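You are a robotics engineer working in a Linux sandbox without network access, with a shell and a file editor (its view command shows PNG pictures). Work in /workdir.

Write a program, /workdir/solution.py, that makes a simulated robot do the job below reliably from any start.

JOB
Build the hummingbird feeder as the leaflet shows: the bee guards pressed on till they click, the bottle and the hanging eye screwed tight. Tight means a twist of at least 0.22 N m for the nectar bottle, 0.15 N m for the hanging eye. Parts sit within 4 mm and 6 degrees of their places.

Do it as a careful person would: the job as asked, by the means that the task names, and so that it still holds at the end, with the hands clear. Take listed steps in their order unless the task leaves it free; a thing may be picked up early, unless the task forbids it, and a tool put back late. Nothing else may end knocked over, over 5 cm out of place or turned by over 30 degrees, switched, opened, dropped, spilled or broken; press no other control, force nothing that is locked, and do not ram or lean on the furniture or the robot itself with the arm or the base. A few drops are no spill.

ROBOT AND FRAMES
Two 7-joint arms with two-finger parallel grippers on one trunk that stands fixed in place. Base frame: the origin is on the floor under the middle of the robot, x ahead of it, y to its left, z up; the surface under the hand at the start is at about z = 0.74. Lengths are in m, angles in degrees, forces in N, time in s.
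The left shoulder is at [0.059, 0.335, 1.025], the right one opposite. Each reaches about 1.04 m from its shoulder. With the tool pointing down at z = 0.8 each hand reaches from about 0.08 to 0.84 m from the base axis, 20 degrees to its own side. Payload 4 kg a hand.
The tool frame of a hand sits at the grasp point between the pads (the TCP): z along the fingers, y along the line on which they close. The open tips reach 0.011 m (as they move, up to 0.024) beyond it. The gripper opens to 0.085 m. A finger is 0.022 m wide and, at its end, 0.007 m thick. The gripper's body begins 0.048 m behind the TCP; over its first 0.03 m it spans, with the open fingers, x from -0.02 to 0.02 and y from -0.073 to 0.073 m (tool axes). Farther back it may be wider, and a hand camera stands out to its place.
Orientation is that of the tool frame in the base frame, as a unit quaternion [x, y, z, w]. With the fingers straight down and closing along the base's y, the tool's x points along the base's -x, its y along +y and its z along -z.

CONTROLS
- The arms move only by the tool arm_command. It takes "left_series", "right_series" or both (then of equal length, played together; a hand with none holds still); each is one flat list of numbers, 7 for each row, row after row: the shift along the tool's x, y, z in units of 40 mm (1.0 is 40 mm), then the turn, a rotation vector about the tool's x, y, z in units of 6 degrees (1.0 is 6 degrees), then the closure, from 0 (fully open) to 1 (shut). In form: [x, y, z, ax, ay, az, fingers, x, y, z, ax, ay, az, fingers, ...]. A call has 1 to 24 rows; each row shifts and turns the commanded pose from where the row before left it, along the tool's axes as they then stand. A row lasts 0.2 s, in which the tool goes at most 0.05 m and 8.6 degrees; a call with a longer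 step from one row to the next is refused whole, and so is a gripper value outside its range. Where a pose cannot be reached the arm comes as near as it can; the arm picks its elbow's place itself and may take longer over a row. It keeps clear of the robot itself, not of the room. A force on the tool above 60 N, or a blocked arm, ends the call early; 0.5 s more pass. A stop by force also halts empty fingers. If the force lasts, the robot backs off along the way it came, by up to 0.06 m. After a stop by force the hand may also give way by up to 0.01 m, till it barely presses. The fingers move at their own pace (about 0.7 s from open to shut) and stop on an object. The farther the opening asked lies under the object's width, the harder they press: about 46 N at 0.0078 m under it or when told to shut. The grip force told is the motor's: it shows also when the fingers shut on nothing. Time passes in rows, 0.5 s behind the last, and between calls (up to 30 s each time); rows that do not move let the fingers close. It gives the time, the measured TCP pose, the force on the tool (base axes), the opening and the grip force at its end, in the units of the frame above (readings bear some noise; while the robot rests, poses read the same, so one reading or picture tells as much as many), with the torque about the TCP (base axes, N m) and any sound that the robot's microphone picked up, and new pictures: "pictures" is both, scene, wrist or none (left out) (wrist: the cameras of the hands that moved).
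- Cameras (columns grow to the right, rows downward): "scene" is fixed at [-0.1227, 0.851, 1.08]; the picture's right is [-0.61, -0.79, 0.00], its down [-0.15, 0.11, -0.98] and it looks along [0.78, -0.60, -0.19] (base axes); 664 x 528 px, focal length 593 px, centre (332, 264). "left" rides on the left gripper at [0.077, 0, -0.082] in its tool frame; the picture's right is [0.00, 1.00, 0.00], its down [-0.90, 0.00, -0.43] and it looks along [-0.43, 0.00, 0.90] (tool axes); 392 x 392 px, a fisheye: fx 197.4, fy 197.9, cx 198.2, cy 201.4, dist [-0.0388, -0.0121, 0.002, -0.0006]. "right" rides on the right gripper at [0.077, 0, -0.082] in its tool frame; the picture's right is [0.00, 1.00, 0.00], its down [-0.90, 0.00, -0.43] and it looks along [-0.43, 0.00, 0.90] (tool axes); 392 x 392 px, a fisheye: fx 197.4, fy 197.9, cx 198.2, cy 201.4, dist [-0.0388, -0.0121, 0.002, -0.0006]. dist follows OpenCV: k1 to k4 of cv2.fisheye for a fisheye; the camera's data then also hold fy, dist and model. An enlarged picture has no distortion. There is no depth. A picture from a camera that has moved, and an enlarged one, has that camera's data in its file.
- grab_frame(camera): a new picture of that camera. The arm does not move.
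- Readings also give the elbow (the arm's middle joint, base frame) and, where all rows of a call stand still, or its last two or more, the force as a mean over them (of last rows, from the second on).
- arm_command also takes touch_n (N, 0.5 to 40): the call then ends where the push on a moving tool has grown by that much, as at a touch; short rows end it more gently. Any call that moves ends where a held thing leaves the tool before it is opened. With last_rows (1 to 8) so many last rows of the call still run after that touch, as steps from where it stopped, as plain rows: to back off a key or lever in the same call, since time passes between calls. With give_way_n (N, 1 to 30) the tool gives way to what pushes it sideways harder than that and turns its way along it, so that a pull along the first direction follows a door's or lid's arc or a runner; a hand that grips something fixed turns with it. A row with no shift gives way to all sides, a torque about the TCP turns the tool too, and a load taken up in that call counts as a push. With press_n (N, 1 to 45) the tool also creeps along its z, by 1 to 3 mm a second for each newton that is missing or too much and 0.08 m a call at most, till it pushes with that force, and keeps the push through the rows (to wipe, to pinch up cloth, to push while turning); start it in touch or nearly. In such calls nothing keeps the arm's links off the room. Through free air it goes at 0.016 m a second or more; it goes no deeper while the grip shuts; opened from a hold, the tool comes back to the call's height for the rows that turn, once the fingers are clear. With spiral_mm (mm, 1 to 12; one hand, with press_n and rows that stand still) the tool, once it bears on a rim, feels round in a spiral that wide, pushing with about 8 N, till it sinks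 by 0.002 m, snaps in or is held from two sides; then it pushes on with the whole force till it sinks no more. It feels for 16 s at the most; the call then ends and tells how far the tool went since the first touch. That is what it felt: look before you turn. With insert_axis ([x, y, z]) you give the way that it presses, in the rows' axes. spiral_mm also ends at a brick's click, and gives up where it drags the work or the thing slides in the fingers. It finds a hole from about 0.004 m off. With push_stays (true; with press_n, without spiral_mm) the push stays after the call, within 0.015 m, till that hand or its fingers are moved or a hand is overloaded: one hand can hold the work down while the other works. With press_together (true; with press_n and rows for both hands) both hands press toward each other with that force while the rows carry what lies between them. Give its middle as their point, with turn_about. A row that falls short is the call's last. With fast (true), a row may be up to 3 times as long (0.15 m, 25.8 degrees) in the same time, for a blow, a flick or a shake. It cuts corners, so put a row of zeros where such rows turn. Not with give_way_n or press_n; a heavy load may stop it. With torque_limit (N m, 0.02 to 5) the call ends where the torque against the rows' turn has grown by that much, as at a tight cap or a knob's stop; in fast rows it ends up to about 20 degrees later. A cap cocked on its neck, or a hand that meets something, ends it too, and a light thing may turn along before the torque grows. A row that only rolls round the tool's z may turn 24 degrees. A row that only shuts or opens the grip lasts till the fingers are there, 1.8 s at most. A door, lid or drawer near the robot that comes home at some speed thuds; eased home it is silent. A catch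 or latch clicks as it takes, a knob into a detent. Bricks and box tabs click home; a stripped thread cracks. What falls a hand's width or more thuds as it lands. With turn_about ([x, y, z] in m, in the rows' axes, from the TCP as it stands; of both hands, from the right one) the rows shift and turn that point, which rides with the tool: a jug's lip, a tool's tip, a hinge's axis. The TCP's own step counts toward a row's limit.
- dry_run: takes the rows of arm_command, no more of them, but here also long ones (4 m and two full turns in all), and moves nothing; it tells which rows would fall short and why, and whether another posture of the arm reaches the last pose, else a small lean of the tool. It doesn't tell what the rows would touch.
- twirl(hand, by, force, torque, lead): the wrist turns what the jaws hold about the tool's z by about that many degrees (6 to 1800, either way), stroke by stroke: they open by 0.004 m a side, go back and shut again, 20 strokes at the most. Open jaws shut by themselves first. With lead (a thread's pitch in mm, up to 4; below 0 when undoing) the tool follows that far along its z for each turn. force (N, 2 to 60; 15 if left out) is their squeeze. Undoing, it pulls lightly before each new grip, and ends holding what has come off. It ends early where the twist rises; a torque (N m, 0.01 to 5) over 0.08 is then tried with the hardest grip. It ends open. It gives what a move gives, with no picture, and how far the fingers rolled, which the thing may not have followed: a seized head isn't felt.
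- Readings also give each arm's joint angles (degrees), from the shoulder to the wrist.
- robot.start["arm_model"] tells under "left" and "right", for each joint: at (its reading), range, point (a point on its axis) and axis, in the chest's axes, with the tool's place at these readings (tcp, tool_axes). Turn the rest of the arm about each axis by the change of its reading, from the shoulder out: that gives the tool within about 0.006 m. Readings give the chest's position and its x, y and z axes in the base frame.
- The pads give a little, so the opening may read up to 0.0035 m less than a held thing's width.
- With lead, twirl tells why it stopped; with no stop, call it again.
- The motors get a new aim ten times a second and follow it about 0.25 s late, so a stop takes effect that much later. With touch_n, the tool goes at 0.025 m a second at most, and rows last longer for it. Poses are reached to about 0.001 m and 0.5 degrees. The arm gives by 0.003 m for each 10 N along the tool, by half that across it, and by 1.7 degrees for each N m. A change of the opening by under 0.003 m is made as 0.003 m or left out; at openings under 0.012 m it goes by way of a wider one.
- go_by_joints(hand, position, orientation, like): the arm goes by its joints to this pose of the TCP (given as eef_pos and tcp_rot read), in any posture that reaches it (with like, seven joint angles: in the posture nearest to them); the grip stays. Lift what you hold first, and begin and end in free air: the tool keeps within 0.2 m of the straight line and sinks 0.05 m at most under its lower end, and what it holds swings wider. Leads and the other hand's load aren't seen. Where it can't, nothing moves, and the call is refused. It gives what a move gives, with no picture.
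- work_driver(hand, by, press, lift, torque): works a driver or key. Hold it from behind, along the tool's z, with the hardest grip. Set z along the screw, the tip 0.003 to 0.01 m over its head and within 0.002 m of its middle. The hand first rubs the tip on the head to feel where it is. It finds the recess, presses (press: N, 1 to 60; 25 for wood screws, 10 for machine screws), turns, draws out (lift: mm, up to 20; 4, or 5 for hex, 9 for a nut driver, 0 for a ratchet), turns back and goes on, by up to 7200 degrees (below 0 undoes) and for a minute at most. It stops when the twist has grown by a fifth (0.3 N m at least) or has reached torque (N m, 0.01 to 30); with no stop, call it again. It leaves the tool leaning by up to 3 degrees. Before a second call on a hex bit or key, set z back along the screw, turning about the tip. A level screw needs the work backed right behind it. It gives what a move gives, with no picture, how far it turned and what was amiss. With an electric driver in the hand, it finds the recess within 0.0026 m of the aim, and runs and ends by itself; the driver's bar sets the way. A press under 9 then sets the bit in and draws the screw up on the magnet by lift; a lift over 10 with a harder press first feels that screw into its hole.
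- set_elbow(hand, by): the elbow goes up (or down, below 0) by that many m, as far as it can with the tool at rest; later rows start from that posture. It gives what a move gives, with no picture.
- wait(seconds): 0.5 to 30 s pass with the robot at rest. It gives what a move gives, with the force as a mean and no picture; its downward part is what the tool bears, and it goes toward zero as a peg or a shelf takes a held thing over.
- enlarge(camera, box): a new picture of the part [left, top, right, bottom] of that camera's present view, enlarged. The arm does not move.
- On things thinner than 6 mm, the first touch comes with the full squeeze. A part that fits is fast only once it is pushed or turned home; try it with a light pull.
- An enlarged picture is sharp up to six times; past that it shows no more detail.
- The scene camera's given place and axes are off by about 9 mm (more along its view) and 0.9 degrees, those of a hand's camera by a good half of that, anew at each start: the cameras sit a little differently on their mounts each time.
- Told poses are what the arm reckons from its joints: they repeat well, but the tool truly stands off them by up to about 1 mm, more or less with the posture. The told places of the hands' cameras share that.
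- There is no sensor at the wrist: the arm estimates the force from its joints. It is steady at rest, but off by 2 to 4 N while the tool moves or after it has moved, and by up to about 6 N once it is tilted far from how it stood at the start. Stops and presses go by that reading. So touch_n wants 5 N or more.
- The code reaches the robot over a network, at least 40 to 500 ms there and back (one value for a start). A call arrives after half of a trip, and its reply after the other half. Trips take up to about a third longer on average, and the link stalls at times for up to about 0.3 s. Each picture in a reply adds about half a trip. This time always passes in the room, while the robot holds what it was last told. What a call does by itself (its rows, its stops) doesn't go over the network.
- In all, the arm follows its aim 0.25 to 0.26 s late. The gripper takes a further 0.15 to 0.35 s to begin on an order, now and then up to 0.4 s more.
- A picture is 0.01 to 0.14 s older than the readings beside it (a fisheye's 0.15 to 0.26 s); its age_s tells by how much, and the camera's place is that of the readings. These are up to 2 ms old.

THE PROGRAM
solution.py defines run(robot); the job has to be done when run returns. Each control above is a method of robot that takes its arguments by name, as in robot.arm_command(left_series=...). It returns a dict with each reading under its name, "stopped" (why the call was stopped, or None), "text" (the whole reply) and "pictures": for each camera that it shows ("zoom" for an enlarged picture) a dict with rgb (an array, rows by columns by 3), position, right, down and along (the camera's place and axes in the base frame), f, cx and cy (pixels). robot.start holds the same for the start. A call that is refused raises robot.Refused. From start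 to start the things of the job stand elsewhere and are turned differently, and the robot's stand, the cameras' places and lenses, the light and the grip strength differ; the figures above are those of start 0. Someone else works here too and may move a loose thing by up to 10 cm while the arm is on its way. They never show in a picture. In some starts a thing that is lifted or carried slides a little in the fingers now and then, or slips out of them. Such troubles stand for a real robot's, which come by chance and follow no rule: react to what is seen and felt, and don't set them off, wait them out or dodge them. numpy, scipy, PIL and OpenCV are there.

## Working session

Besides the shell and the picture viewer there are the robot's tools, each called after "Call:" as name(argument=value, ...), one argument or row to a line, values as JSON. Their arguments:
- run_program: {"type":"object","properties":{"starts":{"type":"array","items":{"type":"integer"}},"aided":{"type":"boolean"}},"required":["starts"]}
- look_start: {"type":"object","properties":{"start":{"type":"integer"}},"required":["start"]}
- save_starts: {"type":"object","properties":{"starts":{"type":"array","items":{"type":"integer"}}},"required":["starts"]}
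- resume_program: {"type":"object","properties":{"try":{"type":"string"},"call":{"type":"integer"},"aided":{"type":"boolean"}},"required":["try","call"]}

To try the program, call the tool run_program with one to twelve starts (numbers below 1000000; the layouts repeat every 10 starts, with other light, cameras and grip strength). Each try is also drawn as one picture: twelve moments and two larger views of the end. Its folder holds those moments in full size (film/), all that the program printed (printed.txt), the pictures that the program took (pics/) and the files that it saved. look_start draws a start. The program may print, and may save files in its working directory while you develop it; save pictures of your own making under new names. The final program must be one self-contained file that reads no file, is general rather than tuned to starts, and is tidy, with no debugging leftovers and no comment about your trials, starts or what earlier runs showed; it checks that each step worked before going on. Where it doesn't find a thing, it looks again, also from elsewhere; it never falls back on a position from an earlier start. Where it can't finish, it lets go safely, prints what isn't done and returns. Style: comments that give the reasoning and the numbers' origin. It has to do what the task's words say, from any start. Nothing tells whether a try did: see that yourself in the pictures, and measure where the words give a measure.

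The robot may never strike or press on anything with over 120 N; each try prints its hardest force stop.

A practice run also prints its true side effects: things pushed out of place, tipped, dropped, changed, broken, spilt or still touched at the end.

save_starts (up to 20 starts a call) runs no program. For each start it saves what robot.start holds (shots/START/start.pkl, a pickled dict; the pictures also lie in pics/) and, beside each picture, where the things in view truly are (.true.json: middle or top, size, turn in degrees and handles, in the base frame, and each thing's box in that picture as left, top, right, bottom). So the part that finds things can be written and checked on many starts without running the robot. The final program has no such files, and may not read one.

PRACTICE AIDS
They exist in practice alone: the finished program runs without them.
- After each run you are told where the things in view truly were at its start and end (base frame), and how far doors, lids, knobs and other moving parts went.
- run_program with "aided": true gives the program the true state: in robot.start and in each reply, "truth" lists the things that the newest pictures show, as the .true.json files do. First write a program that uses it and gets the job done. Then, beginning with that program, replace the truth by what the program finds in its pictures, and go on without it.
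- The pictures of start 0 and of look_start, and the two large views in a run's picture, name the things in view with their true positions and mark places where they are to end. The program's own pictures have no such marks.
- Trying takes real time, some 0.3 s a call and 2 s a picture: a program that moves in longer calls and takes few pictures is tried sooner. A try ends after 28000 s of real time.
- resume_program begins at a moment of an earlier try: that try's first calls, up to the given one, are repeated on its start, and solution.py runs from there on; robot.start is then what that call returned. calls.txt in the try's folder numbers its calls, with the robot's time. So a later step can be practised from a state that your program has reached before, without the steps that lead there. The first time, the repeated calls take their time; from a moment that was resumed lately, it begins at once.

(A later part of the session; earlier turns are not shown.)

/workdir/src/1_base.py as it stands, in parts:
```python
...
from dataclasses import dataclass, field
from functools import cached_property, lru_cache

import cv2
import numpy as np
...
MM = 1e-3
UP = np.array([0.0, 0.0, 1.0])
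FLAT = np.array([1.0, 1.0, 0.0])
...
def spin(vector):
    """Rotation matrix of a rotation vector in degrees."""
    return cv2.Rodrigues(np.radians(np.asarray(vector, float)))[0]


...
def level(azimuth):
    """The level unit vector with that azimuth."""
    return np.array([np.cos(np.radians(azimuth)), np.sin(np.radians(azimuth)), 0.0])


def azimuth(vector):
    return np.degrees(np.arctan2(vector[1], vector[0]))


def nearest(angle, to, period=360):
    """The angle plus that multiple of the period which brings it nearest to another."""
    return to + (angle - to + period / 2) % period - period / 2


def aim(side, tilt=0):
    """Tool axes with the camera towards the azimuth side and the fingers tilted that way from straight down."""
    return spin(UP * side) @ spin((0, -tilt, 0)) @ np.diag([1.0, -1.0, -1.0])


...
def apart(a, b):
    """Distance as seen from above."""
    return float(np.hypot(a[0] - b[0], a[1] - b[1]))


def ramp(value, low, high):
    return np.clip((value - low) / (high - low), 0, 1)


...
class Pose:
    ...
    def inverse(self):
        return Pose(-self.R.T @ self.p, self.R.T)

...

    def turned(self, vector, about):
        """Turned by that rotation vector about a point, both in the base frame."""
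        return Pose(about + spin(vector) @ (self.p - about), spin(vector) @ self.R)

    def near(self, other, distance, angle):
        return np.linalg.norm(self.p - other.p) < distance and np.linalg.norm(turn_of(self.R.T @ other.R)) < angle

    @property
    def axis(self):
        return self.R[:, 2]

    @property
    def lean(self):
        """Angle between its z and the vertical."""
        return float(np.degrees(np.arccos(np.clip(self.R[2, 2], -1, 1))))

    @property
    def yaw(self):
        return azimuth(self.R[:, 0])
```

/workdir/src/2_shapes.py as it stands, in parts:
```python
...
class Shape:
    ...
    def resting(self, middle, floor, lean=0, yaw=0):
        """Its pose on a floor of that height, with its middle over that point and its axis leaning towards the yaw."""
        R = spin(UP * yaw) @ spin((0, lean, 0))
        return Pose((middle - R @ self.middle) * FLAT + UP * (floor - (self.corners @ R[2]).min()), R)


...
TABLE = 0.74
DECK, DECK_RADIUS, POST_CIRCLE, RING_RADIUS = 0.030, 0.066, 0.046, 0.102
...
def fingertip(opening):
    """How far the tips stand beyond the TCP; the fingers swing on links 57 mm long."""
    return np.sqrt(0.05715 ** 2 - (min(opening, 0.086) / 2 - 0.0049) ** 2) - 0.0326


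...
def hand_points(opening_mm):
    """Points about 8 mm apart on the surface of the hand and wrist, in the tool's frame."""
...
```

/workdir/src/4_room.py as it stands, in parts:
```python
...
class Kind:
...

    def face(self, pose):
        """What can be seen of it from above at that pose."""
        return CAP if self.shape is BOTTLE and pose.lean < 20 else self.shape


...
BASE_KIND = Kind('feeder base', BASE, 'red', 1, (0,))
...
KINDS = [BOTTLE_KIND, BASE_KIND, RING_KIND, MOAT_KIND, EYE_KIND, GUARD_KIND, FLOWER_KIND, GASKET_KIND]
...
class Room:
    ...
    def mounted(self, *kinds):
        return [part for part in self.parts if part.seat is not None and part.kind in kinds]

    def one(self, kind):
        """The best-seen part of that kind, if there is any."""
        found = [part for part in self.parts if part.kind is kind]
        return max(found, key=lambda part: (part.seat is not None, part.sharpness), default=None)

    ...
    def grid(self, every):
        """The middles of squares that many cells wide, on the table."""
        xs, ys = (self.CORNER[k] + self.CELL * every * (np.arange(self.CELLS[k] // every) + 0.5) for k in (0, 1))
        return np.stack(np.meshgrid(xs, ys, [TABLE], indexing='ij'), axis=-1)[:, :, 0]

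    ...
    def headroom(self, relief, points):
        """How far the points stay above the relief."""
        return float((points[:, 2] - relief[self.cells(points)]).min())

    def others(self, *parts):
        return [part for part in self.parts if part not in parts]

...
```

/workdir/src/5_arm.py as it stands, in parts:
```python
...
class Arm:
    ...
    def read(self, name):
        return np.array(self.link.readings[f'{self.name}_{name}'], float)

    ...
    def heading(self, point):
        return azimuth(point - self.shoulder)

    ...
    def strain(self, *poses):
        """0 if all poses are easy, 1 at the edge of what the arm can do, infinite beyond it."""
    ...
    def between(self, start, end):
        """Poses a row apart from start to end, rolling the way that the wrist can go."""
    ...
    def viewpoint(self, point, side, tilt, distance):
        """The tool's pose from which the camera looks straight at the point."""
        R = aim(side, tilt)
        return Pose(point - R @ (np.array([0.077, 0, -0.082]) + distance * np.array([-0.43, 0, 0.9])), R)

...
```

```bash
cd /workdir; cat > src/6_plan.py <<'E'
# ---------------------------------------------------------------- planning

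HOVER = 0.06   # from this far over a grasp, the camera sees the part between the open fingers


@dataclass
class Grasp:
    arm: Arm
    part: Part
    grip: Grip
    side: float
    tilt: float
    tool: Pose
    cost: float
    style: int = 0       # grasps of one style and tilt differ only by a turn about the part's axis
    goal: Pose = None    # where the part goes from there ...
    seat: Pose = None    # ... and, if that is on the feeder, the same in the base's frame

    @cached_property
    def hold(self):
        return self.tool.inverse() @ self.part.pose


def pads_at(contact, side, tilt, depth, width):
    """The tool's pose that centres the pads on the contact point, with their lowest corner so far under it."""
    R, slope, sign = aim(side, tilt), np.tan(np.radians(max(abs(tilt), 0.01))), np.copysign(1, tilt)
    # At the height of the contact a pad, 22 mm wide, reaches this far behind and ahead of its corner.
    behind = depth * slope
    ahead = min(depth / slope, 0.022 * np.hypot(1, slope) - behind)
    corner = contact - UP * depth - level(side) * sign * (ahead - behind) / 2
    return Pose(corner + R @ [0.011 * sign, 0, -fingertip(width)], R)


def backed(tool, distance):
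    return tool + -tool.axis * distance


class Planner:
    """Chooses grasps, places and ways that the arms can reach and that keep clear of everything."""

    def __init__(self, room, fitter):
        self.room, self.fitter = room, fitter   # the fitter is the arm that mounts the parts
        self.random, self.doubt = np.random.default_rng(0), 0

    def whim(self):
        """A random cost that grows with each failure, so that the next try goes about it differently."""
        return min(0.3 * self.doubt, 1.2) * self.random.random()

    def crowding(self, *parts):
        """A function that tells the cost of how near the hand comes to things other than these parts."""
        tiers = [(cost, self.room.relief(margin, self.room.others(*parts)))
                 for margin, cost in ((0.012, 0), (0.005, 0.25), (0.0025, 1))]

        def cost(opening, *tools):
            points = np.vstack([tool(hand_points(opening)) for tool in tools])
            return next((cost for cost, relief in tiers if self.room.headroom(relief, points) > 0), np.inf)
        return cost

    def route(self, arm, end):
        """Poses that lead straight up, in an arch over everything on the way, and straight down to the end."""
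        poses, cloud = arm.between(arm.goal, end), arm.cloud()
        # The margin exceeds half the step between the poses. The floor clears a lying bottle that was not seen.
        relief = np.maximum(self.room.relief(0.028, self.room.others(arm.load)), TABLE + 0.046)
        heights = np.array([pose.p[2] + max(0, 0.014 - self.room.headroom(relief, pose(cloud))) for pose in poses])
        for _ in range(len(poses) ** 2):
            heights[1:-1] = np.maximum(heights[1:-1], (heights[:-2] + heights[2:]) / 2)
        poses = [Pose(pose.p * FLAT + UP * height, pose.R) for pose, height in zip(poses, heights)]
        return poses + [end] * int(heights[-1] > end.p[2] + MM)

    def raised(self, arm, pose):
        """The pose, raised as far as needed to keep the hand well clear."""
        relief = self.room.relief(0.03, self.room.others(arm.load))
        return pose + UP * max(0, 0.02 - self.room.headroom(relief, pose(arm.cloud())))

    def vantage(self, arm, point, distance):
        """An easy pose from which to look down on the point."""
        poses = [self.raised(arm, arm.viewpoint(point, arm.heading(point) + side, tilt, distance))
                 for side in (0, -40, 40) for tilt in (25, 5, 45)]
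        return min(poses, key=lambda pose: arm.strain(pose) + self.whim())

    def grasps(self, arm, part):
        pose, floor = part.pose, part.floor
        if pose.lean < 20:
            grip = part.kind.upright
            sides, tilts = pose.yaw + grip.first + np.arange(0, 360, grip.step), grip.tilts
        else:
            # The fingers close across the axis and lean so that they end up leaning as much the other way.
            grip, tilts = part.kind.lying, (45, 57, 35, 20, 0, -15, -30)
            sides = azimuth(pose.axis) + np.arange(0, 360, 180 if pose.lean < 170 else 30)
        for k, side in enumerate(sides):
            # A ring is taken by its left and right wall in turn, which keeps the perch's spokes out of the way.
            contact = pose(UP * grip.at * MM) - (-1) ** k * grip.aside * MM * level(side - 90)
            for rank, tilt in enumerate(tilts):
                tool = pads_at(contact, side, tilt, min(grip.depth * MM, contact[2] - floor - MM), grip.width * MM)
                elsewhere = not arm.goal.near(tool + UP * HOVER, 0.02, 10)
                cost = 0.15 * rank + arm.strain(tool, tool + UP * (HOVER + 0.01)) + elsewhere * (0.4 + self.whim())
                if cost < np.inf:
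                    yield Grasp(arm, part, grip, side, tilt, tool, cost, k % 2)

    def choose(self, arms, parts, onward):
        """The best grasp of one of these parts, counting the cost of the best goal that onward() gives for it."""
        options = [grasp for arm in arms for part in parts for grasp in self.grasps(arm, part)]
        crowding = {part: self.crowding(part) for part in parts}
        own = {part: self.room.relief(0.003, [part]) for part in parts}
        best, ahead = None, {}
        for grasp in sorted(options, key=lambda grasp: grasp.cost):
            if best and grasp.cost > best.cost:
                break
            points = hand_points(grasp.grip.wide)
            if self.room.headroom(own[grasp.part], grasp.tool(points[points[:, 2] < -0.047])) < 0:
                continue
            grasp.cost += crowding[grasp.part](grasp.grip.wide, grasp.tool)
            style = (grasp.arm, grasp.tilt, grasp.style)
            if grasp.cost < np.inf and style not in ahead:
                ahead[style] = onward(grasp, crowding[grasp.part])
            grasp.cost += ahead.get(style, 0)
            if grasp.cost < (best.cost if best else np.inf):
                best = grasp
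        return best if best and onward(best, crowding[best.part]) < np.inf else None

    def free_seats(self, kind):
        """The places on the base that still want a part of that kind."""
        places = [POST_CIRCLE * level(72 * k) for k in range(5)] if kind.count == 5 else [np.zeros(3)]
        return [Pose(place + UP * kind.fitting.seat * MM) for place in places
                if all(apart(place, part.seat.p) > 0.02 for part in self.room.mounted(kind))]

    def onto_feeder(self, grasp, crowding):
        """Gives the grasp its best seat, and tells the cost of that."""
        arm, kind, base = grasp.arm, grasp.part.kind, self.room.one(BASE_KIND).pose
        fitting, best = kind.fitting, np.inf
        low, high = (UP * (height - fitting.seat) * MM for height in (fitting.entered - 4, fitting.clear + 10))
        for place in self.free_seats(kind):
            # Spokes go in line with the posts, and a petal points outward; the other parts may face any way.
            for turn in range(0, 360, 72 if kind.shape.period == 72 else 15):
                seat = Pose(place.p, spin(UP * turn))
                tool = base @ seat @ grasp.hold.inverse()
                cost = arm.strain(tool + low, tool + high) + self.whim()
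                if cost < best:
                    cost += crowding(fitting.release, tool + low)
                if cost < best:
                    best, grasp.seat, grasp.goal = cost, seat, base @ seat
        return best

    def spots(self, arm, part):
        """The best free places on the table for that part, each with its cost."""
        room, shape = self.room, part.kind.shape
        free = room.relief(0, room.others(part)) <= TABLE + MM
        places, cells = room.grid(12).reshape(-1, 3), room.cells(room.grid(12).reshape(-1, 3))
        gap, edge = (cv2.distanceTransform(np.uint8(mask), cv2.DIST_L2, 5)[cells] * room.CELL - shape.radius
                     for mask in (free, room.top))
        from_base, from_fitter, from_arm, from_part = (
            np.linalg.norm((places - point) * FLAT, axis=1)
            for point in (room.one(BASE_KIND).pose.p, self.fitter.shoulder, arm.shoulder, part.middle))
        # With its fingers straight down a hand reaches 0.66 m from its shoulder; tilting them adds to that.
        reach = 0.66 + Arm.HAND * np.sin(np.radians(part.kind.upright.tilts[0]))
        good = (gap > 0) & (edge > 0.01) & (from_base > RING_RADIUS + shape.radius + 0.02) & (from_fitter < reach)
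        cost = (np.abs(from_fitter - 0.56) / 0.25 + ramp(from_arm, 0.6, 0.85) + from_part / 0.6
                + ramp(-gap, -0.04, 0) + ramp(-edge, -0.08, -0.01))
        return sorted(zip(cost[good], places[good]), key=lambda entry: entry[0])[:16]

    def onto_table(self, grasp, crowding):
        """Gives the grasp a goal on the table from which the fitter can go on, and tells the cost of that."""
        arm, part, best = grasp.arm, grasp.part, np.inf
        shape, axis = part.kind.shape, part.pose.axis
        lean = np.degrees(np.arctan2(-axis @ level(grasp.side), axis[2]))
        lean = np.copysign(180, grasp.tilt) if abs(lean) > 170 else lean
        # A part on its head is righted in two goes. One that cannot be righted is laid so that it can be.
        ways = [(0, lean if abs(lean) < 110 else np.copysign(100, lean))] + [(4, 0)] * int(20 < abs(lean) < 170)
        for place_cost, place in self.spots(arm, part):
            for (way_cost, righting), side in product(ways, range(0, 360, 20)):
                R = aim(side, grasp.tilt - righting) @ grasp.hold.R
                goal = shape.lying_as(R, place, TABLE)
                tool, cost = goal @ grasp.hold.inverse(), place_cost + way_cost + self.whim()
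                if cost < best:
                    cost += arm.strain(tool, tool + UP * HOVER, backed(tool, part.kind.retreat))
                if cost < best and 20 < goal.lean:
                    cost += self.fitter.strain(Pose(place + UP * HOVER, aim(azimuth(-goal.axis), 50)))
                if cost < best:
                    cost += crowding(grasp.grip.wide, tool, backed(tool, part.kind.retreat))
                if cost < best:
                    best, grasp.seat, grasp.goal = cost, None, goal
        return best

    def anchor(self, arm, kind):
        """The best grasp, from the side, of a mounted part of that kind, which then holds the whole feeder."""
        grip, centre, options = kind.anchor, self.room.one(BASE_KIND).pose.p, []
        crowding = self.crowding(*self.room.mounted(*KINDS))
        for part in self.room.mounted(kind):
            contact = part.pose(UP * grip.at * MM)
            sides = [azimuth(centre - contact)] if kind.count > 1 else arm.heading(centre) + np.arange(-60, 61, 20)
            for side, (rank, tilt) in product(sides, enumerate(grip.tilts)):
                tool = pads_at(contact, side, tilt, grip.depth * MM, grip.width * MM)
                tools = (tool, backed(tool, kind.retreat))
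                cost = (0.5 * rank + abs(nearest(side - arm.heading(centre), 0)) / 90 + arm.strain(*tools)
                        + crowding(grip.wide, *tools) + self.whim())
                options.append(Grasp(arm, part, grip, side, tilt, tool, cost))
        best = min(options, key=lambda grasp: grasp.cost)
        return best if best.cost < np.inf else None


E
python - <<'E'
def sub(f,a,b):
    s=open(f).read(); assert s.count(a)==1,(f,a,s.count(a)); open(f,'w').write(s.replace(a,b))
sub('/workdir/src/2_shapes.py','''        R = spin(UP * yaw) @ spin((0, lean, 0))
        return Pose(''','''        return self.lying_as(spin(UP * yaw) @ spin((0, lean, 0)), middle, floor)

    def lying_as(self, R, middle, floor):
        return Pose(''')
sub('/workdir/src/1_base.py','''from functools import cached_property, lru_cache
''','''from functools import cached_property, lru_cache
from itertools import product
''')
sub('/workdir/src/4_room.py','''    def face(self, pose):''','''    @property
    def retreat(self):
        """How far the fingers go back to be well clear of it."""
        return 0.035 + self.shape.radius / 2

    def face(self, pose):''')
E
```

```text
(no output)
```

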